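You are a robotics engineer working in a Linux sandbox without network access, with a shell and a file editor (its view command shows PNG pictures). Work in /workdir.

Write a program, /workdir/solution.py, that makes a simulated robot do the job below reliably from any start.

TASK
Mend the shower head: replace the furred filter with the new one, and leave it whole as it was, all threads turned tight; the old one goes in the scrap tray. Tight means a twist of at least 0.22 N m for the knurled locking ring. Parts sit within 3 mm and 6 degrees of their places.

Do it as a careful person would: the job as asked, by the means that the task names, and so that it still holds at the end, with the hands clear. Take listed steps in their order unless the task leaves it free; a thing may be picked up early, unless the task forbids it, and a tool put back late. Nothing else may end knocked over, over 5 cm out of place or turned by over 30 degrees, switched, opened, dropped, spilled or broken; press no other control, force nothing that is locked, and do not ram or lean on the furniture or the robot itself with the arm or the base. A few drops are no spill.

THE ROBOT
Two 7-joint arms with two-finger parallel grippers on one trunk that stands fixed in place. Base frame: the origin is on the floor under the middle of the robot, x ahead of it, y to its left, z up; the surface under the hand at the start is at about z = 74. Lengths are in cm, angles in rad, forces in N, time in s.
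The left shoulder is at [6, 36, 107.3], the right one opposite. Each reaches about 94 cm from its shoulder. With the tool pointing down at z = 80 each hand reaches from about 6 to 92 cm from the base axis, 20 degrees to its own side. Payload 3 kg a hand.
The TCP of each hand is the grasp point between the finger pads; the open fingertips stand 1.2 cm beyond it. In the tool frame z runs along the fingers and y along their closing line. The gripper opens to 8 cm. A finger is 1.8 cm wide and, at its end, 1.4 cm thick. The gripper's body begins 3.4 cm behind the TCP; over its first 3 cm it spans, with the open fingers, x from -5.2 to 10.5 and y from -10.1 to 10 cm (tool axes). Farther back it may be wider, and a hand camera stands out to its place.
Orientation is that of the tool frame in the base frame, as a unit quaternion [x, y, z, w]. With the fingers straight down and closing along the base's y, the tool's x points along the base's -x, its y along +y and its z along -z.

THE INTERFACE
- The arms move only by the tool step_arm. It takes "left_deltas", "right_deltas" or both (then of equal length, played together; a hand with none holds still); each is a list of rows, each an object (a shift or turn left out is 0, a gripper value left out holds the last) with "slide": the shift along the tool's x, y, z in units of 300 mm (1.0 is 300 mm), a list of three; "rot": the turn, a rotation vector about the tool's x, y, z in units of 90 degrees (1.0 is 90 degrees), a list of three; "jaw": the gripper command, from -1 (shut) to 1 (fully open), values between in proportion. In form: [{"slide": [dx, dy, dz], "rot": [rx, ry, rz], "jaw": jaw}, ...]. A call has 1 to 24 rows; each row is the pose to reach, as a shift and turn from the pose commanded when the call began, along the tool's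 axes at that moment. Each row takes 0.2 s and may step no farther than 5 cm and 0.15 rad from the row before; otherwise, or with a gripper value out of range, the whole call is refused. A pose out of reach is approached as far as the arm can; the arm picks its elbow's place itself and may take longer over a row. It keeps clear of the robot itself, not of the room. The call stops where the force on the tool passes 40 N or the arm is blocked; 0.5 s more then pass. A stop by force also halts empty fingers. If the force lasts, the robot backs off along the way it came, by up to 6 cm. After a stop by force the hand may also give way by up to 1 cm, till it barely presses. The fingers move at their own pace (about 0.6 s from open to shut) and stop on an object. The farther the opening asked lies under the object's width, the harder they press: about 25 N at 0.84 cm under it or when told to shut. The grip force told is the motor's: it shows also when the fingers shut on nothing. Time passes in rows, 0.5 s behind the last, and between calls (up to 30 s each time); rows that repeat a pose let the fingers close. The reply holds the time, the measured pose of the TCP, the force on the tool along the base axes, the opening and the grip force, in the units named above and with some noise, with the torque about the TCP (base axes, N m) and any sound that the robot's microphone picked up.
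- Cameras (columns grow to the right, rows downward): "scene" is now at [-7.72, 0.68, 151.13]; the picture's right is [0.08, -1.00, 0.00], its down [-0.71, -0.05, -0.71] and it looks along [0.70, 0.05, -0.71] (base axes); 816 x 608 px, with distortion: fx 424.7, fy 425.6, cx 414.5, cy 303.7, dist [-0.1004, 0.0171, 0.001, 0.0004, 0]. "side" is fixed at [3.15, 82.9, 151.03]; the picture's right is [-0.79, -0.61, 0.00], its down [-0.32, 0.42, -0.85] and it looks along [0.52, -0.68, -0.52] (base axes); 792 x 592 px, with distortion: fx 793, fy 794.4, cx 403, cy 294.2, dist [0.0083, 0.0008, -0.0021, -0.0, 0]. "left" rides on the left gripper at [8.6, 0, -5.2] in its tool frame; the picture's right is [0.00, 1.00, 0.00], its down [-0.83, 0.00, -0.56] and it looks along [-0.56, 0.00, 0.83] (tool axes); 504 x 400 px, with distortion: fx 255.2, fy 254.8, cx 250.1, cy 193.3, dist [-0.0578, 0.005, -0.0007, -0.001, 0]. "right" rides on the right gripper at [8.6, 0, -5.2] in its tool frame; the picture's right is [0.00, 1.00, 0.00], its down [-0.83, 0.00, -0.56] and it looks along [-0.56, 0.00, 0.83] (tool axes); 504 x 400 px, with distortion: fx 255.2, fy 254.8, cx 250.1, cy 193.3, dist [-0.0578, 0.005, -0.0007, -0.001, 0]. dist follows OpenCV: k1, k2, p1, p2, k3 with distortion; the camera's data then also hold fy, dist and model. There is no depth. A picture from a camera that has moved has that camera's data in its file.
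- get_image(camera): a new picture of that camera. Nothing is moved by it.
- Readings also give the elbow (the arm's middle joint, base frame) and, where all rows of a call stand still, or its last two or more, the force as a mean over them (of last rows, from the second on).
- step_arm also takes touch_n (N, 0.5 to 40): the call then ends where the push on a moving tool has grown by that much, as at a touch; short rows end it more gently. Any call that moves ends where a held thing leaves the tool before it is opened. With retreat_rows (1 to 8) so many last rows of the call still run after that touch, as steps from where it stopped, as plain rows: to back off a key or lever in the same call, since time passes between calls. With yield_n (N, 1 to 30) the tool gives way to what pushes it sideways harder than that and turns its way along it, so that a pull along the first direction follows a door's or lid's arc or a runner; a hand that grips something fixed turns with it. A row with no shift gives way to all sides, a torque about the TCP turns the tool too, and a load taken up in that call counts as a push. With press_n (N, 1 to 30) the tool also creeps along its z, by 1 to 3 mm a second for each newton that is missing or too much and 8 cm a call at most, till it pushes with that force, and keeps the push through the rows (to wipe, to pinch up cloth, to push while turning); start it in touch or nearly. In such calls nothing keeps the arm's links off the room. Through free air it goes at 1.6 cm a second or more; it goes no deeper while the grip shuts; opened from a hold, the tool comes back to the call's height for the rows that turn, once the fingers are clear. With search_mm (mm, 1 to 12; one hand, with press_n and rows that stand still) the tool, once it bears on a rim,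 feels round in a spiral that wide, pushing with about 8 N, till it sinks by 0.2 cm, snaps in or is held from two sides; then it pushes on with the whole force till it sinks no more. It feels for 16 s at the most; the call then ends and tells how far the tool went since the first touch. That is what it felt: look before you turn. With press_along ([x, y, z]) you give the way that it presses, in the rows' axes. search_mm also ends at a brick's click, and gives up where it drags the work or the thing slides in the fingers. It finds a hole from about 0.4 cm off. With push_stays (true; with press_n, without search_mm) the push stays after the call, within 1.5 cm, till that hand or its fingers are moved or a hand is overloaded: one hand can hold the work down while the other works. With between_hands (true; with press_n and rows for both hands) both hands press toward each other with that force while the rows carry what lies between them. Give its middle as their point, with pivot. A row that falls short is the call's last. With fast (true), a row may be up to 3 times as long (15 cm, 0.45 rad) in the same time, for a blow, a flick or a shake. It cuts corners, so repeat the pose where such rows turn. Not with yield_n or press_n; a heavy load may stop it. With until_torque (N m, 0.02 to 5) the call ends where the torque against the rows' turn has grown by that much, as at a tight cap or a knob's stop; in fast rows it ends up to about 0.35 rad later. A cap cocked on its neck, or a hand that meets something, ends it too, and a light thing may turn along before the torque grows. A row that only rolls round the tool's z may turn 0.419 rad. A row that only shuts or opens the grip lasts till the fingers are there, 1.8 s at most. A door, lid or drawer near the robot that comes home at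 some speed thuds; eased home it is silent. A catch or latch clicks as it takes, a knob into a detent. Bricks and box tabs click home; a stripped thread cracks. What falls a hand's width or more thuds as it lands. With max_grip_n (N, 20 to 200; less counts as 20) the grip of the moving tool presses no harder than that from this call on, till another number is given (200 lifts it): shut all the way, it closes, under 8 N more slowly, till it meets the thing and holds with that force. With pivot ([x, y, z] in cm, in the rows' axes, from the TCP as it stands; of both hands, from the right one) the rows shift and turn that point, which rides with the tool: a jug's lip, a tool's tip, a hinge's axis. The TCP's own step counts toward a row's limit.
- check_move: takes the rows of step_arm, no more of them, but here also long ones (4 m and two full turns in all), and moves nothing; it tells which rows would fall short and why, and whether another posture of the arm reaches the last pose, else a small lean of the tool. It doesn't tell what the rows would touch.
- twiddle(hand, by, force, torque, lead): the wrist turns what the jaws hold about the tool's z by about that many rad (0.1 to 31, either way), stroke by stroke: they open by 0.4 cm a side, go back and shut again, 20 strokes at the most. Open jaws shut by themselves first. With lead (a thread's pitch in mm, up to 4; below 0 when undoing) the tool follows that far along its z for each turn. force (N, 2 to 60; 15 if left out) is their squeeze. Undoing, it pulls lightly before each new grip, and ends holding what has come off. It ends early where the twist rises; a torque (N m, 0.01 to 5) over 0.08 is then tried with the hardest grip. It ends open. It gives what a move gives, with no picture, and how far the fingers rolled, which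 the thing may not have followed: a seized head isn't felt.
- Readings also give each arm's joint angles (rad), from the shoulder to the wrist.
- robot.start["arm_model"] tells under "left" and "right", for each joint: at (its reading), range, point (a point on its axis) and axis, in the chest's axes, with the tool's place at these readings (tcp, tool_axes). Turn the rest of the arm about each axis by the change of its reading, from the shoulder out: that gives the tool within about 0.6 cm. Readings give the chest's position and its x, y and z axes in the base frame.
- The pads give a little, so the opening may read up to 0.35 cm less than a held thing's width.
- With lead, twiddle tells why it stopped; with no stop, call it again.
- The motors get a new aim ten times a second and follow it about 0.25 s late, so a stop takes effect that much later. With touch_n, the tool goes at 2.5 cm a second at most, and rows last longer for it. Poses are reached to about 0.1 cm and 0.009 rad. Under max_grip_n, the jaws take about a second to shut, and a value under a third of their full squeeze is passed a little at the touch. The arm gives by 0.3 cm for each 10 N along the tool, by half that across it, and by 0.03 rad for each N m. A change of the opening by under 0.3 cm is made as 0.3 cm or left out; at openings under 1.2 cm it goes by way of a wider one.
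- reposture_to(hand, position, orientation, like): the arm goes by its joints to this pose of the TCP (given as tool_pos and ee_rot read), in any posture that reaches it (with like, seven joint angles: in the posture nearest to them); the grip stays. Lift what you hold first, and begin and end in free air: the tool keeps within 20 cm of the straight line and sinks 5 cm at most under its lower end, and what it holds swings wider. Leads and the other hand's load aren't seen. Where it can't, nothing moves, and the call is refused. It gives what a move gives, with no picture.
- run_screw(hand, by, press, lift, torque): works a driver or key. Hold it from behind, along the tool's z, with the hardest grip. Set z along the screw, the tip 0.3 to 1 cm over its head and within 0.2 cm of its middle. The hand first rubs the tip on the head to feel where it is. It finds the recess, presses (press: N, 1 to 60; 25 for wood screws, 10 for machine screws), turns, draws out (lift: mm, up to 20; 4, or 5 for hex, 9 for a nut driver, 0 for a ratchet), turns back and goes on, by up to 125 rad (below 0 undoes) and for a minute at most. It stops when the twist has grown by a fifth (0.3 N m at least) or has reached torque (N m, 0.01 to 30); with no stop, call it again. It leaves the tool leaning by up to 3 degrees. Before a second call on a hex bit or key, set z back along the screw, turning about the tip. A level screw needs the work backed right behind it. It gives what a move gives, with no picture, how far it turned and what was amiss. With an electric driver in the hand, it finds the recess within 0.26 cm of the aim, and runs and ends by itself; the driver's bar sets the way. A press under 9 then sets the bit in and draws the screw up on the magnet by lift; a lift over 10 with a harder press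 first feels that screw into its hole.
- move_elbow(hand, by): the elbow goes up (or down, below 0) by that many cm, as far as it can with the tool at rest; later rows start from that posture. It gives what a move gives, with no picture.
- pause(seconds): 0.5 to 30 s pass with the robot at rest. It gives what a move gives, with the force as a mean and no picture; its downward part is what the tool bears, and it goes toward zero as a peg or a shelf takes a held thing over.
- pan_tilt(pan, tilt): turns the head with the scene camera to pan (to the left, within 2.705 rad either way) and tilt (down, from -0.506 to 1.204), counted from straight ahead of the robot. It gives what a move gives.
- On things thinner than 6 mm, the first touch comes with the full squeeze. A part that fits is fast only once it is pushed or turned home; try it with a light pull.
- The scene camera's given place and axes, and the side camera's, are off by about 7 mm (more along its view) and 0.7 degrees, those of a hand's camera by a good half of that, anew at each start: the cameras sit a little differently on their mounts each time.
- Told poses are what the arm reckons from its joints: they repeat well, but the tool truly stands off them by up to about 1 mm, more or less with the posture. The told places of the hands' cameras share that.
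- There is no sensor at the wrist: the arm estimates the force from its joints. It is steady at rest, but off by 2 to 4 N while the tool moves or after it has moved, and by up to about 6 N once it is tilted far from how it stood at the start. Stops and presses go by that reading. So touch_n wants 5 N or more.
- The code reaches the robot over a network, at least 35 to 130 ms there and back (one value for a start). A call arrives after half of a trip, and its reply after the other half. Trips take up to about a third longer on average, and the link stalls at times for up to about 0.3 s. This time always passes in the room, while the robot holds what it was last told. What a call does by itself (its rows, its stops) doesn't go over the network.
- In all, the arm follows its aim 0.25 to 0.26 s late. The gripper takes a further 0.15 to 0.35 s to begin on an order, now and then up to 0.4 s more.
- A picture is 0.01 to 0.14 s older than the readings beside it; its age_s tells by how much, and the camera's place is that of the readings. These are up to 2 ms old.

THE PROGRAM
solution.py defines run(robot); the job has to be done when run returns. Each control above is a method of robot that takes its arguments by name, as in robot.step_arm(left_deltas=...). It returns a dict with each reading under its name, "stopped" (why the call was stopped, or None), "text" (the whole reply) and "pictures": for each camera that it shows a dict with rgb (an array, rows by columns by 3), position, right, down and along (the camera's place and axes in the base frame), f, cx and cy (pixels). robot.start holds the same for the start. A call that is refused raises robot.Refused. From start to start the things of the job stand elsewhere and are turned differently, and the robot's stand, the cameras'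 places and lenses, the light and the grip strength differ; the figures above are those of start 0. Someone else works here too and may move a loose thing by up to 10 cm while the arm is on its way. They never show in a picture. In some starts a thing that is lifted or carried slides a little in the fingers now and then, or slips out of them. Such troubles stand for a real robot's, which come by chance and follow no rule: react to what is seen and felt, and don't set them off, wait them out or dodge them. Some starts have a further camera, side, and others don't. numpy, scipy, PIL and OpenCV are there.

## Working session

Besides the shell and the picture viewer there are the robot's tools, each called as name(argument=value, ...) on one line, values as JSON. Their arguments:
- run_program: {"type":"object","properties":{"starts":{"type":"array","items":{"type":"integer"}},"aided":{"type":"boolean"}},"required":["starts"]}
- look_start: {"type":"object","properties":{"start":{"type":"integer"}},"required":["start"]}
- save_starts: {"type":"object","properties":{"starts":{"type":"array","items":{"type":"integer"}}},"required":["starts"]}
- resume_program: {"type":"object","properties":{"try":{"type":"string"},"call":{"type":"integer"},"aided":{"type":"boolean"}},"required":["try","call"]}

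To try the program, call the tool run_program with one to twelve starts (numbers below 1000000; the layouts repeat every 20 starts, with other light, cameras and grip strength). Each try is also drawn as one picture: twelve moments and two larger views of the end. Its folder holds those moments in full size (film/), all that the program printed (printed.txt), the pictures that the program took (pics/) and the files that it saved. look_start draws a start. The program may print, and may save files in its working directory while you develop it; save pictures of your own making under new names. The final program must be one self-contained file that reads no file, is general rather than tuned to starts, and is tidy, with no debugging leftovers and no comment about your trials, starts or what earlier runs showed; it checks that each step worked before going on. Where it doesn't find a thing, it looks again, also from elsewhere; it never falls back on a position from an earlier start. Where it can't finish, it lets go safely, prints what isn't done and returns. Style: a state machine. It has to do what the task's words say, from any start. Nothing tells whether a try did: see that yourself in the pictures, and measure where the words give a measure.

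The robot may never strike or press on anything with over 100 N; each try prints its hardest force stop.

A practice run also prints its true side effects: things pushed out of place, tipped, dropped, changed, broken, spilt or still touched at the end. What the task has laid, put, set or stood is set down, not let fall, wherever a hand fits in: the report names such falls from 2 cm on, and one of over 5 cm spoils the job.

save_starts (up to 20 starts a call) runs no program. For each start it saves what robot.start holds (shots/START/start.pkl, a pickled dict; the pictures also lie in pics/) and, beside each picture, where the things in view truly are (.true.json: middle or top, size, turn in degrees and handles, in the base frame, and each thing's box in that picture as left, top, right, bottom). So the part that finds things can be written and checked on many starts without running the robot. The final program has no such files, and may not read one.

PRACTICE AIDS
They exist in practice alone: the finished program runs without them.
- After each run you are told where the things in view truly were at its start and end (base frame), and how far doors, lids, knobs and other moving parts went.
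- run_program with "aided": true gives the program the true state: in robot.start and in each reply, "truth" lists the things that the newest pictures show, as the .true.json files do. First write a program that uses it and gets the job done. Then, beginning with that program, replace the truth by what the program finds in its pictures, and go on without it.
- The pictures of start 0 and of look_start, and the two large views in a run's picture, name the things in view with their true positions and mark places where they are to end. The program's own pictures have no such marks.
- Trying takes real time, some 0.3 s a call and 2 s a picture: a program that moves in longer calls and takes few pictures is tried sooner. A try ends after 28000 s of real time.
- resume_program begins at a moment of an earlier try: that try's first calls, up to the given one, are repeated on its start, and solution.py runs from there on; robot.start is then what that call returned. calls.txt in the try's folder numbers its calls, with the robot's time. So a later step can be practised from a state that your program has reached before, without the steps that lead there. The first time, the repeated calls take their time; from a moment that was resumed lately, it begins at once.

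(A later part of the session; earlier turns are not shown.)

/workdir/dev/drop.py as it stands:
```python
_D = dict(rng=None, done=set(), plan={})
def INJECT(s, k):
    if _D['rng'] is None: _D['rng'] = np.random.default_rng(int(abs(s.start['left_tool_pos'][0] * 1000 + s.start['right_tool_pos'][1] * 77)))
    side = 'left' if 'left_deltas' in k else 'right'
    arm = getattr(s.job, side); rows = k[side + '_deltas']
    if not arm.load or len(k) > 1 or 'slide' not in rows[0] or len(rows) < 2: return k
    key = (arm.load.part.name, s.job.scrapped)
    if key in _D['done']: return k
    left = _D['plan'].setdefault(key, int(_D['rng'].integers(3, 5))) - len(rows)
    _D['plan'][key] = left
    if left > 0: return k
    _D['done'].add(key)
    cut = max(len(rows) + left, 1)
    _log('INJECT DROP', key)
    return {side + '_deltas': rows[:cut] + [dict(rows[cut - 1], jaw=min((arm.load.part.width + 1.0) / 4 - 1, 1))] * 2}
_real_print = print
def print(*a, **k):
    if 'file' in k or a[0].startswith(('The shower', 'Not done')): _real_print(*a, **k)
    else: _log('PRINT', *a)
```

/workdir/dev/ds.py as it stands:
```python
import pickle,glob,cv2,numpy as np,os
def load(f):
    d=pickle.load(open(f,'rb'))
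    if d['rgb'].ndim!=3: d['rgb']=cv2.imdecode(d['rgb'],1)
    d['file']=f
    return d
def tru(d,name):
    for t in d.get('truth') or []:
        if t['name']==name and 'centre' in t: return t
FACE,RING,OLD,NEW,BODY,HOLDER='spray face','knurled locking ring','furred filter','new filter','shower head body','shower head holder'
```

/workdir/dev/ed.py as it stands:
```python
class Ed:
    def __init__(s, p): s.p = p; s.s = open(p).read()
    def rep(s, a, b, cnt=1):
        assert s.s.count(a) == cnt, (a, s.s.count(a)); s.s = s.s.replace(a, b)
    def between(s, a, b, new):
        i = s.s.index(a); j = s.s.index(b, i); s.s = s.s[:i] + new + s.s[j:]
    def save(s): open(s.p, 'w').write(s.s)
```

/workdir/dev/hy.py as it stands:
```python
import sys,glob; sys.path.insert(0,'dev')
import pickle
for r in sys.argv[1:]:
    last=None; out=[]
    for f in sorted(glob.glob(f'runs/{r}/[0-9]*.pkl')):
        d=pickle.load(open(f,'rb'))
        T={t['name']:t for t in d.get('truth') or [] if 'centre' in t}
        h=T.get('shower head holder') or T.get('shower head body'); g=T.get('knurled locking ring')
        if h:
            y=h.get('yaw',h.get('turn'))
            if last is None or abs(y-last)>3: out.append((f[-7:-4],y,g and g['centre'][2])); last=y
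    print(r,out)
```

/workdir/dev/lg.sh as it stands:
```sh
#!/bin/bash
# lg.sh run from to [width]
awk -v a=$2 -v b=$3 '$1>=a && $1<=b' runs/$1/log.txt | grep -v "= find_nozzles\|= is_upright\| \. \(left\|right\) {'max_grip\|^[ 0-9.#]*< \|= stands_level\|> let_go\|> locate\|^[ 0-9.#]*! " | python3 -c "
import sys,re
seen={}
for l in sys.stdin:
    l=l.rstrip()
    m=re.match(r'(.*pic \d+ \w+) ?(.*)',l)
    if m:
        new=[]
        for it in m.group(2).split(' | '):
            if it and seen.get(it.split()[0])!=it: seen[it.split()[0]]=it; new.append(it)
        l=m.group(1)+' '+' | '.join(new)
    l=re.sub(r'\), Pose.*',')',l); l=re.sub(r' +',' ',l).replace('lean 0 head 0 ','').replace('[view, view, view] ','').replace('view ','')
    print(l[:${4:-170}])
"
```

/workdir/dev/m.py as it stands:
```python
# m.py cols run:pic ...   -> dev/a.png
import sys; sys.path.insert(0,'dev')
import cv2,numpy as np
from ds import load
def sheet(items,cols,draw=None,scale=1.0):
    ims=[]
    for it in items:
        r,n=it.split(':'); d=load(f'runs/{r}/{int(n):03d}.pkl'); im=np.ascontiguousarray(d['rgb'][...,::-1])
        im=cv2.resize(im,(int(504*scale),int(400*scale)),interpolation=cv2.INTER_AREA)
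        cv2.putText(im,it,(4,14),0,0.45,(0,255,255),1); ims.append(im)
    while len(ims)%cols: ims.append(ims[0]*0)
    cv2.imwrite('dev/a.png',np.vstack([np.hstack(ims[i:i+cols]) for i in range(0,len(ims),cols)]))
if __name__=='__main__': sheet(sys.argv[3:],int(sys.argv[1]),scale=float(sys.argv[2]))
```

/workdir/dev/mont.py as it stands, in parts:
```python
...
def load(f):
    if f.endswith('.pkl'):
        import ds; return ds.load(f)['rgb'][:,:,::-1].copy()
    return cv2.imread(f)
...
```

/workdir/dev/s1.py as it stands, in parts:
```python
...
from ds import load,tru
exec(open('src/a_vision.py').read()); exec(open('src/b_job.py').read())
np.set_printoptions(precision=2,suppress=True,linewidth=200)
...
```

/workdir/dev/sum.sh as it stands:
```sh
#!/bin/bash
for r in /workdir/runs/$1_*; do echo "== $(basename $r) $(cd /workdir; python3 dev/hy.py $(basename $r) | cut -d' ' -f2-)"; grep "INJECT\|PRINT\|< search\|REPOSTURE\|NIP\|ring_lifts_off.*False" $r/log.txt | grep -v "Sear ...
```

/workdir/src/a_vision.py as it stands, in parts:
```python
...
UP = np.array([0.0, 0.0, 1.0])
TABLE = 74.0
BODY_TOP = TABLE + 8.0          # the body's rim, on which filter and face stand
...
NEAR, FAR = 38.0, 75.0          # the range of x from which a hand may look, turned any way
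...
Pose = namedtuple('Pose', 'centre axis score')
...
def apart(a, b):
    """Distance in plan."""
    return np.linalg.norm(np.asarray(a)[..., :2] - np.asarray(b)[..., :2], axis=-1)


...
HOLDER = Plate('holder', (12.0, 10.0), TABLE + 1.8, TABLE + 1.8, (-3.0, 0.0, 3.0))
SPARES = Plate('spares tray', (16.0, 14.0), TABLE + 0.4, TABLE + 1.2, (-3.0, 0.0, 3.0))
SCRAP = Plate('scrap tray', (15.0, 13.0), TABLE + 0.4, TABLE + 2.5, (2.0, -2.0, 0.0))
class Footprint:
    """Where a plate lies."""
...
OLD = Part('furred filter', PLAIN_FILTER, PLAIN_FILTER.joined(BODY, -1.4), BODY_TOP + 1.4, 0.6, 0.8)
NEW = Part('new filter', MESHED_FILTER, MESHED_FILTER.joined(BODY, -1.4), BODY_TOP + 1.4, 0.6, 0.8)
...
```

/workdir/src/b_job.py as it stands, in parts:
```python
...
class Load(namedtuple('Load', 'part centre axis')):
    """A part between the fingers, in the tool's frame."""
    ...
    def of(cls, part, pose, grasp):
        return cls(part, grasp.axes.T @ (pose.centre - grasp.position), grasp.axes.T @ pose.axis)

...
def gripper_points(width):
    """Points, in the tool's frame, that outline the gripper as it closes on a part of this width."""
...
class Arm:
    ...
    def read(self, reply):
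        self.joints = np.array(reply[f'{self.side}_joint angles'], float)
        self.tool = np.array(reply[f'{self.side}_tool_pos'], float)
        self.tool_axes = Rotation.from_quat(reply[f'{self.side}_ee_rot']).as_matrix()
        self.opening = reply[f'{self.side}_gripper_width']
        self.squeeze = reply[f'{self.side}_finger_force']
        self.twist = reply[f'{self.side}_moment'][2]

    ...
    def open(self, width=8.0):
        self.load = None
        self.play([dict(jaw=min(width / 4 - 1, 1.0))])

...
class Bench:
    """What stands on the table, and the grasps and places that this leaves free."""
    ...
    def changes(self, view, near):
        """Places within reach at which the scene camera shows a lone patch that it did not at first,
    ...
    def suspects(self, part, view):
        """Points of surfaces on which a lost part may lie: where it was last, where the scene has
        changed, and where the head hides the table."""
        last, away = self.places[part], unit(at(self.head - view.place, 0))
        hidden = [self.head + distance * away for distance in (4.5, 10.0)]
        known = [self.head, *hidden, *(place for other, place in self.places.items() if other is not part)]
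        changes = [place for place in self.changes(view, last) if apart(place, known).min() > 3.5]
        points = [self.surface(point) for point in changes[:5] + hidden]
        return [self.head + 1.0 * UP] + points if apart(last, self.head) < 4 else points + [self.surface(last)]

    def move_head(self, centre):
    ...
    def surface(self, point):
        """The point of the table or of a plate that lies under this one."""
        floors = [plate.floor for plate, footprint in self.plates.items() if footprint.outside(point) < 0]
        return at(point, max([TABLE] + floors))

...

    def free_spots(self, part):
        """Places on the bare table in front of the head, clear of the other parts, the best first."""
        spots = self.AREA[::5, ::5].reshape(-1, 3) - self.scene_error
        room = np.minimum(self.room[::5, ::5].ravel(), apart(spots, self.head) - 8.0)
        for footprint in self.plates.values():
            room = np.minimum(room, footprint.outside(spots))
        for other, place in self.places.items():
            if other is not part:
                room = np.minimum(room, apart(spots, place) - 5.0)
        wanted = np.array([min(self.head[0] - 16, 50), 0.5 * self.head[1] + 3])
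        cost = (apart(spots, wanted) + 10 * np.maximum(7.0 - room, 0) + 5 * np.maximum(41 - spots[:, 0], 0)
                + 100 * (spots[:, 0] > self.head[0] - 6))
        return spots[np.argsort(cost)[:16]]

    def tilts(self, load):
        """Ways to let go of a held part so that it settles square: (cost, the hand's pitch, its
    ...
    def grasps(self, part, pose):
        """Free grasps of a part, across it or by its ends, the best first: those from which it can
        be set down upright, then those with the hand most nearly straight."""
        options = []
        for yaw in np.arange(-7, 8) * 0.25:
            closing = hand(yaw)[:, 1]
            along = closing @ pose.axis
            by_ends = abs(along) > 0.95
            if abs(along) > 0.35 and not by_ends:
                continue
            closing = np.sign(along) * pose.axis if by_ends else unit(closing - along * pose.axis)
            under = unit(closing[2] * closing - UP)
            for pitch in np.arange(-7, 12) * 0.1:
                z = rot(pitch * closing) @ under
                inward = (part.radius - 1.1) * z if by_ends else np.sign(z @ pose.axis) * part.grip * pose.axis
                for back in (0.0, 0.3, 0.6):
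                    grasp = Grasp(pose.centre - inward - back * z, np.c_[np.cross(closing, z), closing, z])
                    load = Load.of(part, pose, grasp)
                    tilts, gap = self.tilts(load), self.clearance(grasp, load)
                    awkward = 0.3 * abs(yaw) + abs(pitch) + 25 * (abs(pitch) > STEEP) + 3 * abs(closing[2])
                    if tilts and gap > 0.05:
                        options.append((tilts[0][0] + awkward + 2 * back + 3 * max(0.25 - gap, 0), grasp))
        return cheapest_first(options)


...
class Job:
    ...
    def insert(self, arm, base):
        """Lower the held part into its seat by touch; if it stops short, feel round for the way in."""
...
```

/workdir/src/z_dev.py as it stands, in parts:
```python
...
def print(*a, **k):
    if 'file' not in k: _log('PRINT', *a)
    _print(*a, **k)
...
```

```bash
cd /workdir && dev/lg.sh 038_start51 700 1010 230 | grep -v "pic [0-9]* [a-z]* $" | head -90
```

```text
 702.1 #568 > find_scrap_tray right
 702.1 #568 INJECT DROP ('furred filter', False)
 704.1 #569 PRINT While trying to put the furred filter in the scrap tray: the furred filter left the fingers.
 706.2 #571 > scrap_filter
 706.2 #571 > find_standing furred filter [58.79 -4.5 89.17]
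 707.8 #574 pic 93 right body [58.8, -4.4, 79.2] t0 | new [57.8, 18.1, 75.8] t0 | face [43.3, 12.4, 75.7] t0 | ring [43.0, -0.1, 74.8] t0 | fur [71.8, -13.0, 75.5] t90
 707.8 #574 = fit_upright [58.81 -4.53 83.4 ] 1.50 -> [Pose([57.44 -4.53 83.4 ] s 0.47)
 708.8 #576 = fit_upright [58.79 -4.5 77.2 ] 2 -> [Pose([60.77 -4.1 77.2 ] s 0.25)
 708.8 #576 = fit_upright [58.79 -4.5 77.2 ] 12 -> [Pose([ 69.54 -12.11 77.2 ] s 0.27)
 708.8 #576 > search furred filter
 708.8 #576 PRINT Searching for the furred filter.
 713.2 #579 = suspects furred filter -> [[58.81 -4.53 83. ], [ 70.64 -13.5 74. ], [52.64 -1. 74. ], [ 36.14 -36. 74. ], [25.64 29.5 74. ], [78.14 55. 74. ], [63.3 -4.84 75.8 ], [68.78 -5.21 74. ]]
 713.2 #579 > find_lying furred filter [58.81 -4.53 83. ]
 723.4 #585 = fit_lying furred filter [58.81 -4.53 83. ] -> None
 723.4 #585 > find_lying furred filter [ 70.64 -13.5 74. ]
 740.0 #591 = fit_lying furred filter [ 70.64 -13.5 74. ] -> Pose([ 71.85 -13.12 75.54] lean 90 head -143 s 0.46)
 740.0 #591 > take right furred filter Pose([ 71.85 -13.12 75.54] lean 90 head -143 s 0.46)
 740.0 #592 = choose -> Grasp([ 72.49 -12.64 75.54] z [ 0. -0. -1.] y [-0.6 0.8 -0. ])
 755.7 #595 . right {'touch_n': 12} [72.5, -12.56, 79.53] F [-0.8, -0.6, -0.6] M [0.08, -0.16, 0.02] w 5.2 0.0
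 758.0 #597 . right {'touch_n': 10} [72.45, -12.63, 76.6] F [0.3, -0.7, -1.1] M [0.01, -0.09, -0.08] w 5.2 0.1 stopped in row 6 (right hand): the force on the tool changed by as much as was asked; the commanded pose now lies on th
 758.0 #597 PRINT While trying to put the furred filter in the scrap tray: the hand met something on its way to the furred filter.
 761.6 #600 > scrap_filter
 761.6 #600 > find_standing furred filter [ 71.85 -13.12 75.54]
 763.9 #603 = fit_upright [ 71.85 -13.12 75.4 ] 2 -> [Pose([ 71.79 -12.87 75.4 ] s 0.29)
 763.9 #603 = fit_upright [ 71.85 -13.12 75.4 ] 12 -> [Pose([ 71.79 -12.87 75.4 ] s 0.29)
 763.9 #603 > search furred filter
 763.9 #603 PRINT Searching for the furred filter.
 768.3 #606 = suspects furred filter -> [[ 71.64 -13. 74. ], [52.64 -1. 74. ], [ 36.64 -36. 74. ], [ 25.64 -34.5 74. ], [78.14 55. 74. ], [63.3 -4.84 75.8 ], [68.78 -5.21 74. ], [ 71.85 -13.12 74. ]]
 768.3 #606 > find_lying furred filter [ 71.64 -13. 74. ]
 778.6 #612 = fit_lying furred filter [ 71.64 -13. 74. ] -> Pose([ 71.83 -13.06 75.54] lean 92 head -143 s 0.43)
 778.6 #612 > take right furred filter Pose([ 71.83 -13.06 75.54] lean 92 head -143 s 0.43)
 778.6 #613 = choose -> Grasp([ 71.82 -13.07 75.94] z [ 0.02 0.02 -1. ] y [0.8 0.6 0.03])
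 791.6 #616 . right {'touch_n': 12} [71.71, -13.11, 79.95] F [0.3, 0.8, 0.9] M [-0.05, -0.03, 0.04] w 4.9 0.1
 794.1 #618 . right {'touch_n': 10} [71.87, -13.09, 76.5] F [0.7, -0.2, -1.6] M [0.05, -0.05, -0.06] w 4.9 0.0 stopped in row 6 (right hand): the force on the tool changed by as much as was asked; the commanded pose now lies on th
 794.1 #618 PRINT While trying to put the furred filter in the scrap tray: the hand met something on its way to the furred filter.
 797.7 #621 > scrap_filter
 797.7 #621 > find_standing furred filter [ 71.83 -13.06 75.54]
 800.6 #624 = fit_upright [ 71.83 -13.06 75.4 ] 2 -> [Pose([ 71.83 -12.78 75.4 ] s 0.27)
 800.6 #624 = fit_upright [ 71.83 -13.06 75.4 ] 12 -> [Pose([ 83.93 -10.51 75.4 ] s 0.31)
 800.6 #624 > search furred filter
 800.6 #624 PRINT Searching for the furred filter.
 805.8 #627 = suspects furred filter -> [[52.64 -1. 74. ], [ 36.64 -36. 74. ], [ 25.64 -34.5 74. ], [37.14 43. 74. ], [76.64 55. 74. ], [63.3 -4.84 75.8 ], [68.78 -5.21 74. ], [ 71.83 -13.06 74. ]]
 805.8 #627 > find_lying furred filter [52.64 -1. 74. ]
 816.9 #633 = fit_lying furred filter [52.64 -1. 74. ] -> None
 816.9 #633 > find_lying furred filter [ 36.64 -36. 74. ]
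 831.5 #639 = fit_lying furred filter [ 36.64 -36. 74. ] -> Pose([ 38.5 -37.05 76.79] lean 76 head 168 s 0.31)
 843.1 #645 = fit_lying furred filter [ 38.5 -37.05 74. ] -> Pose([ 39.58 -38.36 76.63] lean 128 head -18 s 0.23)
 843.1 #645 > find_lying furred filter [ 25.64 -34.5 74. ]
 858.1 #651 = fit_lying furred filter [ 25.64 -34.5 74. ] -> None
 858.1 #651 > find_lying furred filter [37.14 43. 74. ]
 876.0 #659 = fit_lying furred filter [37.14 43. 74. ] -> Pose([38.68 45.36 75.53] lean 23 head 96 s 0.25)
 876.0 #659 > find_lying furred filter [76.64 55. 74. ]
 892.7 #665 = fit_lying furred filter [76.64 55. 74. ] -> Pose([76.31 52.4 75.55] lean 108 head 109 s 0.28)
 904.2 #671 = fit_lying furred filter [76.31 52.4 74. ] -> Pose([75.89 49.56 75.69] lean 118 head 108 s 0.28)
 904.2 #671 > find_lying furred filter [63.3 -4.84 75.8 ]
 924.0 #679 = fit_lying furred filter [63.3 -4.84 75.8 ] -> None
 924.0 #679 > find_lying furred filter [68.78 -5.21 74. ]
 939.2 #685 = fit_lying furred filter [68.78 -5.21 74. ] -> None
 939.2 #685 > find_lying furred filter [ 71.83 -13.06 74. ]
 955.3 #691 = fit_lying furred filter [ 71.83 -13.06 74. ] -> Pose([ 71.83 -13.05 75.51] lean 89 head -143 s 0.46)
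 955.3 #691 > take right furred filter Pose([ 71.83 -13.05 75.51] lean 89 head -143 s 0.46)
 955.3 #692 = choose -> Grasp([ 71.77 -12.95 75.89] z [ 0.16 -0.25 -0.96] y [ 0.8 0.6 -0.02])
 969.4 #695 . right {'touch_n': 12} [71.18, -11.88, 79.7] F [0.7, -0.7, -2.1] M [-0.1, 0.13, -0.03] w 4.9 0.0
 971.8 #697 . right {'touch_n': 10} [71.65, -12.97, 75.89] F [-0.1, -0.8, -0.7] M [-0.12, 0.04, -0.08] w 4.9 0.0
 974.1 #698 > find_scrap_tray right
 978.8 #701 pic 142 right fur [56.4, -23.4, 89.6] t90
 978.8 #701 = find_plate scrap tray [ 56.39 -23.5 74. ] 12 -> scrap tray [ 57.39 -24.25 74. ] 84
 978.8 #701 > put_down right [[ 57.39 -24.25 74.4 ]]
 978.8 #702 = choose -> Grasp([ 57.39 -24.25 76.3 ] z [ 0. 0. -1.] y [0. 1. 0.])
 985.2 #704 . right {'touch_n': 12} [57.39, -24.22, 78.3] F [-0.2, -1.5, -1.2] M [0.11, -0.18, -0.05] w 2.81 26.2
 988.6 #705 . right {'touch_n': 5} [57.4, -24.18, 76.23] F [0.3, -0.4, -0.7] M [0.06, 0.11, 0.13] w 2.81 26.4 stopped in row 14 (right hand): the force on the tool changed by as much as was asked; the commanded pose now lies on th
 992.3 #708 > scrap_filter
 992.3 #708 > find_standing furred filter [ 57.4 -24.18 75.83]
 994.3 #711 pic 143 right fur [57.3, -24.1, 75.9] t90
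 994.3 #711 = fit_upright [ 57.4 -24.18 75.8 ] 2 -> [Pose([ 57.08 -24.18 75.8 ] s 0.28)
 994.3 #711 = fit_upright [ 57.4 -24.18 75.8 ] 12 -> [Pose([ 57.08 -24.18 75.8 ] s 0.28)
 994.3 #711 > search furred filter
 994.3 #711 PRINT Searching for the furred filter.
 997.9 #714 = suspects furred filter -> [[ 56.14 -23.5 74.4 ], [ 37.64 -38.5 74. ], [ 75.64 -13.5 74. ], [52.64 -1. 74. ], [ 29.64 -49.5 74. ], [63.3 -4.84 75.8 ], [68.78 -5.21 74. ], [ 57.4 -24.18 74.4 ]]
 997.9 #714 > find_lying furred filter [ 56.14 -23.5 74.4 ]
1007.3 #720 = fit_lying furred filter [ 56.14 -23.5 74.4 ] -> Pose([ 57.28 -24.04 76.31] lean 90 head 91 s 0.49)
1007.3 #720 > fit_filter
1007.3 #720 > find_standing new filter [57.39 17.75 75.8 ]
```

```bash
cd /workdir && awk '$1>=739 && $1<=796' runs/038_start51/log.txt | grep "pic " | cut -c1-60; python3 dev/m.py 3 1.0 038_start51:96 038_start51:100 038_start51:103 038_start51:104 038_start51:106 038_start51:110; grep -l leaflet shots/11/*.json shots/11/pics/*.json 2>/dev/null | head -1 | xargs -I{} python3 -c "
import json
for t in json.load(open('{}')) if isinstance(json.load(open('{}')),list) else json.load(open('{}'))['things']:
    if 'leaflet' in t['name']: print(t)"
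```

```text
 740.0 #591          pic 101 right body [58.8, -4.4, 79.2] t
 755.7 #596      pic 102 right body [58.8, -4.4, 79.2] t0 | 
 763.9 #603        pic 103 right body [58.8, -4.4, 79.2] t0 
 768.3 #606        pic 104 scene body [58.8, -4.4, 79.2] t0 
 771.5 #608          pic 105 right body [58.8, -4.4, 79.2] t
 774.1 #610          pic 106 right body [58.8, -4.4, 79.2] t
 778.6 #612          pic 107 right body [58.8, -4.4, 79.2] t
 791.6 #617      pic 108 right body [58.8, -4.4, 79.2] t0 | 
{'name': 'shower head leaflet', 'centre': [85.5, -2.5, 87.3], 'size': [42.0, 19.3, 26.5], 'yaw': -92.0, 'tilt': 0, 'foot_top_z': [74.0, 100.5], 'box': [-26, 165, 245, 400]}
```

View /workdir/dev/a.png

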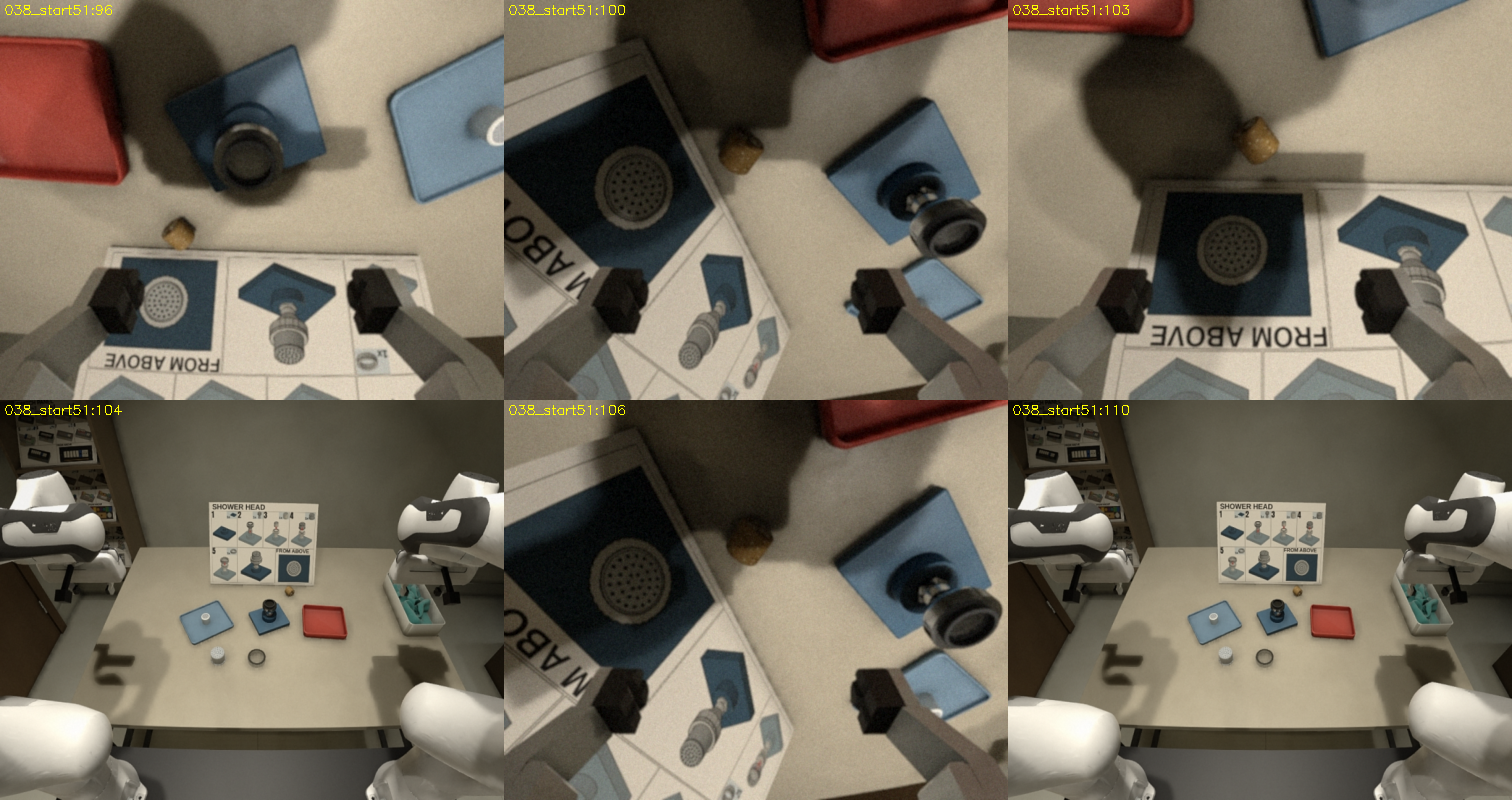

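```bash
cd /workdir && python3 - <<'E'
import json,glob,numpy as np
for s in range(20):
    T={}
    for f in glob.glob(f'shots/{s}/**/*.true.json',recursive=True):
        d=json.load(open(f)); d=d if isinstance(d,list) else d['things']
        for t in d:
            if 'centre' in t: T[t['name']]=t
    L=T.get('shower head leaflet'); H=T['shower head holder']; S=T.get('spares tray'); C=T.get('scrap tray')
    if not L: print(s,'none'); continue
    a=np.radians(L['yaw']+90); n=np.array([np.cos(a),np.sin(a)]); t=np.array([-n[1],n[0]]); c=np.array(L['centre'][:2])-n*L['size'][1]/2
    print(s,L['size'],'foot',(c-21*t).round(),(c+21*t).round(),'head',H['centre'][:2],'spares',S['centre'][:2],'scrap',C['centre'][:2],'gap to farthest',round(min((c-21*t)[0],(c+21*t)[0])-max(H['centre'][0],S['centre'][0],C['centre'][0]),1))
E
```

```text
0 none
1 none
2 none
3 [42.0, 19.3, 26.5] foot [ 84. -23.] [79. 19.] head [63.7, -4.2] spares [62.6, 16.6] scrap [68.0, -33.5] gap to farthest 10.7
4 none
5 none
6 none
7 none
8 none
9 [42.0, 19.3, 26.5] foot [ 79. -10.] [78. 32.] head [65.8, -2.8] spares [63.0, 29.7] scrap [58.8, -20.8] gap to farthest 12.1
10 [42.0, 19.3, 26.5] foot [ 77. -26.] [80. 16.] head [62.9, 4.9] spares [58.0, 25.9] scrap [58.2, -20.9] gap to farthest 13.7
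11 [42.0, 19.3, 26.5] foot [ 75. -23.] [77. 19.] head [59.2, -4.7] spares [57.8, 18.1] scrap [57.3, -24.0] gap to farthest 15.9
12 [42.0, 19.3, 26.5] foot [ 81. -24.] [73. 17.] head [61.1, 12.4] spares [58.9, 31.9] scrap [62.9, -19.6] gap to farthest 10.3
13 [42.0, 19.3, 26.5] foot [ 75. -14.] [77. 28.] head [53.3, -6.9] spares [60.5, 18.7] scrap [69.0, -29.6] gap to farthest 6.1
14 [42.0, 19.3, 26.5] foot [ 74. -26.] [76. 16.] head [65.8, 1.4] spares [61.1, 29.2] scrap [63.1, -17.8] gap to farthest 7.9
15 [42.0, 19.3, 26.5] foot [ 81. -42.] [77. -0.] head [54.6, -4.7] spares [63.2, 16.2] scrap [57.4, -32.8] gap to farthest 14.1
16 [42.0, 19.3, 26.5] foot [ 78. -31.] [80. 11.] head [58.2, -6.3] spares [63.0, 27.4] scrap [57.7, -25.1] gap to farthest 15.2
17 [42.0, 19.3, 26.5] foot [ 80. -21.] [80. 21.] head [69.4, -3.0] spares [63.6, 26.3] scrap [68.9, -27.5] gap to farthest 10.3
18 none
19 [42.0, 19.3, 26.5] foot [ 81. -17.] [78. 25.] head [59.5, 0.0] spares [63.7, 27.7] scrap [57.7, -26.4] gap to farthest 14.6
```

```bash
cd /workdir && cat > dev/e5.py <<'E'
import sys; sys.path.insert(0,'dev')
from ed import Ed
j=Ed('src/b_job.py')
j.rep("""        points = [self.surface(point) for point in changes[:5] + hidden]
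        return [self.head + 1.0 * UP] + points if apart(last, self.head) < 4 else points + [self.surface(last)]
""","""        first = self.head + 1.0 * UP if apart(last, self.head) < 4 else self.surface(last)
        return [first] + [self.surface(point) for point in changes[:5] + hidden]
""")
j.rep('''    def free_spots(self, part):''','''    def overreach(self, grasp, load):
        """How far the gripper goes into the room that the slanted leaflet behind the work may take up."""
        x, _, z = (gripper_points(load.width) @ grasp.axes.T + grasp.position).T
        foot = max(FAR - 2, self.head[0] + 8, grasp.position[0] + load.part.radius)
        return max((x - foot - 0.73 * (z - TABLE)).max(), 0)

    def free_spots(self, part):''')
j.rep("""                    if tilts and gap > 0.05:
                        options.append((tilts[0][0] + awkward + 2 * back + 3 * max(0.25 - gap, 0), grasp))
""","""                    if tilts and gap > 0.05:
                        risky = 2 * back + 3 * max(0.25 - gap, 0) + 3 * self.overreach(grasp, load)
                        options.append((tilts[0][0] + awkward + risky, grasp))
""")
j.save()
E
python3 dev/e5.py && ./build.sh dev/drop.py && cat > dev/g3.py <<'E'
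exec(open('dev/s1.py').read().split("if __name__")[0])
b=Bench(); b.head=np.array([58.8,-4.5,BODY_TOP])
b.plates={HOLDER:Footprint(HOLDER,np.array([58.8,-4.5,74]),0.3),SPARES:Footprint(SPARES,np.array([72.9,17.5,74]),0),SCRAP:Footprint(SCRAP,np.array([57.3,-24,74]),0)}
for part,pose in ((OLD,Pose(np.array([71.85,-13.12,75.54]),np.array([np.cos(-2.5),np.sin(-2.5),0]),1)),(NEW,Pose(np.array([72.9,17.5,75.8]),UP,1)),(NEW,Pose(np.array([71.85,-13.12,75.54]),np.array([0,1.,0]),1)),(NEW,Pose(np.array([71.85,-13.12,75.54]),np.array([1.,0,0]),1))):
    t0=time.time(); G=b.grasps(part,pose); print(part.name,len(G),round(time.time()-t0,1))
    for g in G[:3]: print('   ',g.position,g.axes[:,2],g.axes[:,1],round(b.overreach(g,Load.of(part,pose,g)),1))
E
python3 dev/g3.py
```

```text
furred filter 138 0.3
    [ 71.07 -13.7   76.11] [ 0.24  0.18 -0.96] [-0.6  0.8  0. ] 0.8
    [ 71.07 -13.7   76.11] [ 0.24  0.18 -0.96] [-0.6  0.8  0. ] 0.8
    [ 71.11 -13.67  76.13] [ 0.16  0.12 -0.98] [-0.6  0.8  0. ] 1.3
new filter 647 1.2
    [72.9 17.5 76.6] [ 0.  0. -1.] [0. 1. 0.] 0
    [72.9 17.5 76.6] [ 0.  0. -1.] [0.25 0.97 0.  ] 0
    [72.9 17.5 76.6] [ 0.  0. -1.] [-0.25  0.97  0.  ] 0
new filter 339 0.7
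    [ 71.85 -13.12  75.94] [ 0.  0. -1.] [0. 1. 0.] 0
    [ 71.85 -13.12  75.94] [ 0.  0. -1.] [0. 1. 0.] 0
    [ 71.85 -13.12  75.94] [ 0.  0. -1.] [0. 1. 0.] 0
new filter 273 0.5
    [ 71.05 -13.12  75.54] [ 0.1  0.  -1. ] [0. 1. 0.] 0
    [ 71.05 -13.12  75.54] [ 0.1  0.  -1. ] [0. 1. 0.] 0
    [ 71.05 -13.12  75.54] [ 0.1  0.  -1. ] [0. 1. 0.] 0
```

run_program(starts=[48,49,50,51,52,53], aided=true)

```text
start 48: the program ran to its end; ended at 691 s after 417 calls; force stops 0; side effects: none; picture: runs/040_start48/film.png
truly, at the start (base frame, cm): shower head holder middle [56.8, -13.3, 75.8], turned -120.0 degrees; shower head body middle [56.8, -13.3, 79.2], turned -120.0 degrees; new filter middle [59.8, 13.7, 75.8], turned -77.0 degrees; spray face middle [56.8, -13.3, 83.7], turned -120.0 degrees; knurled locking ring middle [56.8, -13.3, 81.9], turned -120.0 degrees; scrap tray top [60.4, -36.7, 74.4], turned -97.0 degrees; spares tray middle [59.8, 13.7, 74.6], turned -77.0 degrees; scrap tray middle [60.4, -36.7, 75.2], turned -97.0 degrees; shower head leaflet middle [87.6, -9.2, 87.3], turned -91.0 degrees
truly, at the end (base frame, cm): shower head holder middle [56.9, -13.4, 75.8], turned -121.0 degrees; shower head body middle [56.9, -13.4, 79.2], turned -123.0 degrees; new filter middle [56.9, -13.4, 83.4], turned -72.0 degrees; spray face middle [56.9, -13.3, 83.7], turned 40.0 degrees; knurled locking ring middle [56.9, -13.4, 81.9], turned -27.0 degrees; furred filter middle [60.3, -36.9, 75.8], turned -113.0 degrees; scrap tray top [60.4, -36.7, 74.4], turned -97.0 degrees; scrap tray middle [60.4, -36.7, 75.2], turned -97.0 degrees; guest towel middle [64.4, -63.5, 76.4], its own corners [[52.7, -59.5, 74.7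], [54.3, -69.9, 74.7], [75.1, -69.9, 76.5], [76.9, -57.5, 78.9]], 26% lying open; laundry tub middle [64.5, -63.7, 77.2], turned -90.0 degrees; spares tray middle [59.8, 13.7, 74.6], turned -77.0 degrees
nip 0.72 0.1
The shower head is mended.
t 691.3 real 768

start 49: the program ran to its end; ended at 648 s after 403 calls; force stops 0; side effects: none; picture: runs/040_start49/film.png
truly, at the start (base frame, cm): shower head holder middle [65.8, -2.8, 75.8], turned -107.0 degrees; shower head body middle [65.8, -2.8, 79.2], turned -107.0 degrees; new filter middle [63.0, 29.7, 75.8], turned -116.0 degrees; spray face middle [65.8, -2.8, 83.7], turned -107.0 degrees; knurled locking ring middle [65.8, -2.8, 81.9], turned -107.0 degrees; scrap tray top [58.8, -20.8, 74.4], turned -108.0 degrees; scrap tray middle [58.8, -20.8, 75.2], turned -108.0 degrees; spares tray middle [63.0, 29.7, 74.6], turned -116.0 degrees; shower head leaflet middle [87.9, 11.3, 87.3], turned -89.0 degrees; guest towel middle [64.4, -48.5, 76.4], its own corners [[52.7, -44.5, 74.7], [54.3, -54.9, 74.7], [75.0, -54.9, 76.5], [76.9, -42.6, 78.9]], 26% lying open; laundry tub middle [64.5, -48.7, 77.2], turned -90.0 degrees
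truly, at the end (base frame, cm): shower head holder middle [65.8, -2.8, 75.8], turned -107.0 degrees; shower head body middle [65.8, -2.8, 79.2], turned -110.0 degrees; new filter middle [65.8, -2.8, 83.4], turned 149.0 degrees; spray face middle [65.9, -2.9, 83.7], turned -109.0 degrees; knurled locking ring middle [65.8, -2.8, 81.9], turned -9.0 degrees; furred filter middle [58.8, -21.0, 75.8], turned -98.0 degrees; scrap tray top [58.8, -20.8, 74.4], turned -108.0 degrees; guest towel middle [64.4, -48.5, 76.4], its own corners [[52.7, -44.5, 74.7], [54.3, -54.9, 74.7], [75.0, -54.9, 76.5], [76.9, -42.6, 78.9]], 26% lying open; laundry tub middle [64.5, -48.7, 77.2], turned -90.0 degrees; spares tray middle [63.0, 29.7, 74.6], turned -116.0 degrees; scrap tray middle [58.8, -20.8, 75.2], turned -108.0 degrees
nip 0.6 0.1
The shower head is mended.
t 648.3 real 725

start 50: the program ran to its end; ended at 735 s after 434 calls; force stops 0; side effects: none; picture: runs/040_start50/film.png
truly, at the start (base frame, cm): shower head holder middle [62.9, 4.9, 75.8], turned -65.0 degrees; shower head body middle [62.9, 4.9, 79.2], turned -65.0 degrees; new filter middle [58.0, 25.9, 75.8], turned -73.0 degrees; spray face middle [62.9, 4.9, 83.7], turned -65.0 degrees; knurled locking ring middle [62.9, 4.9, 81.9], turned -65.0 degrees; scrap tray top [58.2, -20.9, 74.4], turned -53.0 degrees; scrap tray middle [58.2, -20.9, 75.2], turned -53.0 degrees; spares tray middle [58.0, 25.9, 74.6], turned -73.0 degrees; shower head leaflet middle [87.7, -6.0, 87.3], turned -94.0 degrees; guest towel middle [64.4, -53.5, 76.4], its own corners [[52.7, -49.5, 74.7], [54.3, -59.9, 74.7], [75.0, -59.9, 76.5], [76.9, -47.6, 78.9]], 26% lying open; laundry tub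 middle [64.5, -53.7, 77.2], turned -90.0 degrees
truly, at the end (base frame, cm): shower head holder middle [62.9, 4.9, 75.8], turned -66.0 degrees; shower head body middle [62.9, 4.9, 79.2], turned -68.0 degrees; new filter middle [62.9, 4.9, 83.4], turned 131.0 degrees; spray face middle [62.9, 4.9, 83.7], turned -55.0 degrees; knurled locking ring middle [62.9, 4.9, 81.9], turned 23.0 degrees; furred filter middle [58.1, -21.6, 75.9], turned -90.0 degrees; scrap tray top [58.2, -20.9, 74.4], turned -53.0 degrees; guest towel middle [64.4, -53.5, 76.4], its own corners [[52.7, -49.5, 74.7], [54.3, -59.9, 74.7], [75.0, -59.9, 76.5], [76.9, -47.6, 78.9]], 26% lying open; spares tray middle [58.0, 25.9, 74.6], turned -73.0 degrees; laundry tub middle [64.5, -53.7, 77.2], turned -90.0 degrees; scrap tray middle [58.2, -20.9, 75.2], turned -53.0 degrees
nip 0.6 0.1
The shower head is mended.
t 734.9 real 785

start 51: the program ran to its end; ended at 698 s after 410 calls; force stops 0; side effects: none; picture: runs/040_start51/film.png
truly, at the start (base frame, cm): shower head holder middle [59.2, -4.8, 75.8], turned -102.0 degrees; shower head body middle [59.2, -4.8, 79.2], turned -102.0 degrees; new filter middle [57.8, 18.1, 75.8], turned -60.0 degrees; spray face middle [59.2, -4.8, 83.7], turned -102.0 degrees; knurled locking ring middle [59.2, -4.8, 81.9], turned -102.0 degrees; scrap tray top [57.3, -24.0, 74.4], turned -94.0 degrees; scrap tray middle [57.3, -24.0, 75.2], turned -94.0 degrees; spares tray middle [57.8, 18.1, 74.6], turned -60.0 degrees; guest towel middle [64.4, -58.5, 76.4], its own corners [[52.7, -54.5, 74.7], [54.3, -64.9, 74.7], [75.0, -64.9, 76.5], [76.9, -52.6, 78.9]], 26% lying open; laundry tub middle [64.5, -58.7,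 77.2], turned -90.0 degrees
truly, at the end (base frame, cm): shower head holder middle [59.1, -4.7, 75.8], turned -104.0 degrees; shower head body middle [59.1, -4.7, 79.2], turned -106.0 degrees; new filter middle [59.1, -4.6, 83.4], turned 88.0 degrees; spray face middle [59.0, -4.6, 83.7], turned -111.0 degrees; knurled locking ring middle [59.1, -4.7, 81.9], turned -3.0 degrees; furred filter middle [57.1, -23.9, 75.8], turned -101.0 degrees; scrap tray top [57.3, -24.0, 74.4], turned -94.0 degrees; scrap tray middle [57.3, -24.0, 75.2], turned -94.0 degrees; guest towel middle [64.4, -58.5, 76.4], its own corners [[52.7, -54.5, 74.7], [54.3, -64.9, 74.7], [75.0, -64.9, 76.5], [76.9, -52.6, 78.9]], 26% lying open; laundry tub middle [64.5, -58.7, 77.2], turned -90.0 degrees; spares tray middle [57.9, 18.1, 74.6], turned -59.0 degrees
nip 0.66 0.12
The shower head is mended.
t 698.1 real 771

start 52: the program ran to its end; ended at 517 s after 340 calls; force stops 0; side effects: none; picture: runs/040_start52/film.png
truly, at the start (base frame, cm): shower head holder middle [61.1, 12.4, 75.8], turned -84.0 degrees; shower head body middle [61.1, 12.4, 79.2], turned -84.0 degrees; new filter middle [58.9, 31.9, 75.8], turned -80.0 degrees; spray face middle [61.1, 12.4, 83.7], turned -84.0 degrees; knurled locking ring middle [61.1, 12.4, 81.9], turned -84.0 degrees; scrap tray top [62.9, -19.6, 74.4], turned -109.0 degrees; spares tray middle [58.9, 31.9, 74.6], turned -80.0 degrees; scrap tray middle [62.9, -19.6, 75.2], turned -109.0 degrees
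truly, at the end (base frame, cm): shower head holder middle [61.1, 12.4, 75.8], turned -84.0 degrees; shower head body middle [61.1, 12.4, 79.2], turned -87.0 degrees; new filter middle [61.1, 12.4, 83.4], turned -85.0 degrees; spray face middle [61.2, 12.4, 83.7], turned -81.0 degrees; knurled locking ring middle [61.1, 12.4, 81.9], turned 5.0 degrees; furred filter middle [62.8, -19.8, 75.8], turned -76.0 degrees; scrap tray top [62.9, -19.6, 74.4], turned -109.0 degrees; spares tray middle [58.9, 31.9, 74.6], turned -80.0 degrees; guest towel middle [64.4, -48.5, 76.4], its own corners [[52.7, -44.5, 74.7], [54.3, -54.9, 74.7], [75.1, -54.9, 76.5], [76.9, -42.5, 78.9]], 26% lying open; laundry tub middle [64.5, -48.7, 77.2], turned -90.0 degrees; scrap tray middle [62.9, -19.6, 75.2], turned -109.0 degrees
nip 0.64 0.09
The shower head is mended.
t 516.7 real 579

start 53: the program ran to its end; ended at 931 s after 526 calls; force stops 0; side effects: none; picture: runs/040_start53/film.png
truly, at the start (base frame, cm): shower head holder middle [53.3, -6.9, 75.8], turned -115.0 degrees; shower head body middle [53.3, -6.9, 79.2], turned -115.0 degrees; new filter middle [60.6, 18.7, 75.8], turned -113.0 degrees; spray face middle [53.3, -6.9, 83.7], turned -115.0 degrees; knurled locking ring middle [53.3, -6.9, 81.9], turned -115.0 degrees; scrap tray top [69.0, -29.6, 74.4], turned -85.0 degrees; shower head leaflet middle [85.5, 6.2, 87.3], turned -92.0 degrees; spares tray middle [60.6, 18.7, 74.6], turned -113.0 degrees; scrap tray middle [69.0, -29.6, 75.2], turned -85.0 degrees
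truly, at the end (base frame, cm): shower head holder middle [53.0, -6.8, 75.8], turned -119.0 degrees; shower head body middle [53.0, -6.8, 79.2], turned -122.0 degrees; new filter middle [53.0, -6.7, 83.4], turned 33.0 degrees; spray face middle [53.0, -6.7, 83.7], turned -123.0 degrees; knurled locking ring middle [53.0, -6.8, 81.9], turned -26.0 degrees; furred filter middle [69.0, -29.6, 75.8], turned -121.0 degrees; scrap tray top [69.0, -29.6, 74.4], turned -85.0 degrees; guest towel middle [64.4, -58.5, 76.4], its own corners [[52.7, -54.5, 74.7], [54.3, -64.9, 74.7], [75.0, -64.9, 76.5], [76.9, -52.6, 78.9]], 26% lying open; laundry tub middle [64.5, -58.7, 77.2], turned -90.0 degrees; spares tray middle [60.8, 19.6, 74.6], turned -112.0 degrees; scrap tray middle [69.0, -29.6, 75.2], turned -85.0 degrees
nip 0.72 0.2
The shower head is mended.
t 930.5 real 979
```

```bash
cd /workdir && ls && wc -l src/*.py && cat build.sh && dev/sum.sh 040
```

```text
build.sh
dev
pics
runs
shots
solution.py
src
src_v31
src_v34
start0
  484 src/a_vision.py
  809 src/b_job.py
   77 src/z_dev.py
 1370 total
#!/bin/bash
cd /workdir; cat src/a_vision.py src/b_job.py src/z_dev.py "$@" > solution.py; python3 -m pyflakes solution.py 2>/dev/null; python3 -c "import ast;ast.parse(open('solution.py').read())"
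== 040_start48 [('001', -120.0, 81.9)]
 110 DROP locking ring; 175 DROP spray face; 223 DROP furred filter; 275 DROP new filter; 324 DROP spray face;
 368 < search -> Pose([48.96 3.47 75.72] lean 180 head 29 s 0.68)
 432 < search -> Pose([43.52 9.12 76.14] lean 95 head -106 s 0.50)
 489 REPOSTURE left [41.99, 42.01, 104.06] [-0.099, -0.536, -0.065, 2.679, -0.04, 0.998, -0.134] None
 499  the spray face is no longer where it was seen. 551 DROP locking ring;
 678 NIP 0.72 turn 0.1
 691 PRINT The shower head is mended.
== 040_start49 [('001', -107.0, 81.9)]
 113 DROP locking ring; 178 DROP spray face; 229 DROP furred filter; 280 DROP new filter;
 312 < search -> Pose([66.72 27.88 76.1 ] lean 88 head -28 s 0.58)
 369 < search -> Pose([56.29 12.33 75.71] lean 89 head 76 s 0.60) 454 DROP spray face; 505 DROP locking ring;
 634 NIP 0.6 turn 0.1
 648 PRINT The shower head is mended.
== 040_start50 [('001', -65.0, 81.9)]
 116 DROP locking ring; 184 DROP spray face; 236 DROP furred filter;
 259 < search -> Pose([62.75 4.27 83.83] lean 67 head -112 s 0.59)
 312 < search -> Pose([ 58.27 -21.61 76.02] lean 89 head 0 s 0.46) 337 DROP new filter;
 391 < search -> Pose([63. 27.55 76.02] lean 89 head 18 s 0.57)
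 445 < search -> Pose([43.57 19.04 75.67] lean 91 head 74 s 0.64)
 490 REPOSTURE left [42.0, 42.07, 103.97] [-0.414, -0.55, 0.241, 2.681, 0.148, 1.002, -0.284] None 537 DROP spray face; 592 DROP locking ring;
 722 NIP 0.6 turn 0.1
 734 PRINT The shower head is mended.
== 040_start51 [('001', -102.0, 81.9)]
 113 DROP locking ring; 182 DROP spray face; 233 DROP furred filter; 287 DROP new filter;
 339 < search -> Pose([63. 14.68 75.74] lean 180 head 59 s 0.63)
 401 < search -> Pose([ 41.94 -12.04 75.68] lean 91 head -108 s 0.59)
 451 REPOSTURE left [41.99, 42.09, 104.01] [-0.337, -0.539, 0.164, 2.677, 0.103, 1.004, -0.255] None 497 DROP spray face; 551 DROP locking ring;
 685 NIP 0.66 turn 0.12
 698 PRINT The shower head is mended.
== 040_start52 [('001', -84.0, 81.9)]
 111 DROP locking ring; 177 DROP spray face; 226 DROP furred filter; 280 DROP new filter; 328 DROP spray face; 381 DROP locking ring;
 504 NIP 0.64 turn 0.09
 516 PRINT The shower head is mended.
== 040_start53 [('001', -115.0, 81.9), ('101', -119.0, 81.9)]
 112 DROP locking ring; 179 DROP spray face; 228 DROP furred filter; 294 DROP new filter;
 346 < search -> Pose([63.13 12.4 75.96] lean 90 head -111 s 0.64)
 402 < search -> Pose([ 40.73 -15.04 75.54] lean 88 head 91 s 0.61)
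 462 < search -> Pose([ 40.64 -17.17 75.36] lean 179 head -28 s 0.68)
 520 < search -> Pose([ 41.59 -17.54 75.7 ] lean 90 head 78 s 0.60)
 534  the new filter is no longer where it was seen.
 559 < search -> Pose([ 41.68 -17.56 75.48] lean 89 head -103 s 0.63)
 613 < search -> Pose([ 41.85 -15.01 75.6 ] lean 92 head -91 s 0.56)
 659 REPOSTURE left [42.03, 42.02, 104.0] [-0.641, -0.59, 0.457, 2.67, 0.293, 1.033, -0.401] None
 671 REPOSTURE left [42.02, 42.04, 104.0] [-0.639, -0.59, 0.457, 2.67, 0.291, 1.033, -0.405] None
 705 REPOSTURE left [42.04, 42.09, 103.93] [-0.642, -0.588, 0.461, 2.67, 0.291, 1.03, -0.401] None 727 DROP spray face; 782 DROP locking ring;
 917 NIP 0.72 turn 0.2
 930 PRINT The shower head is mended.
```

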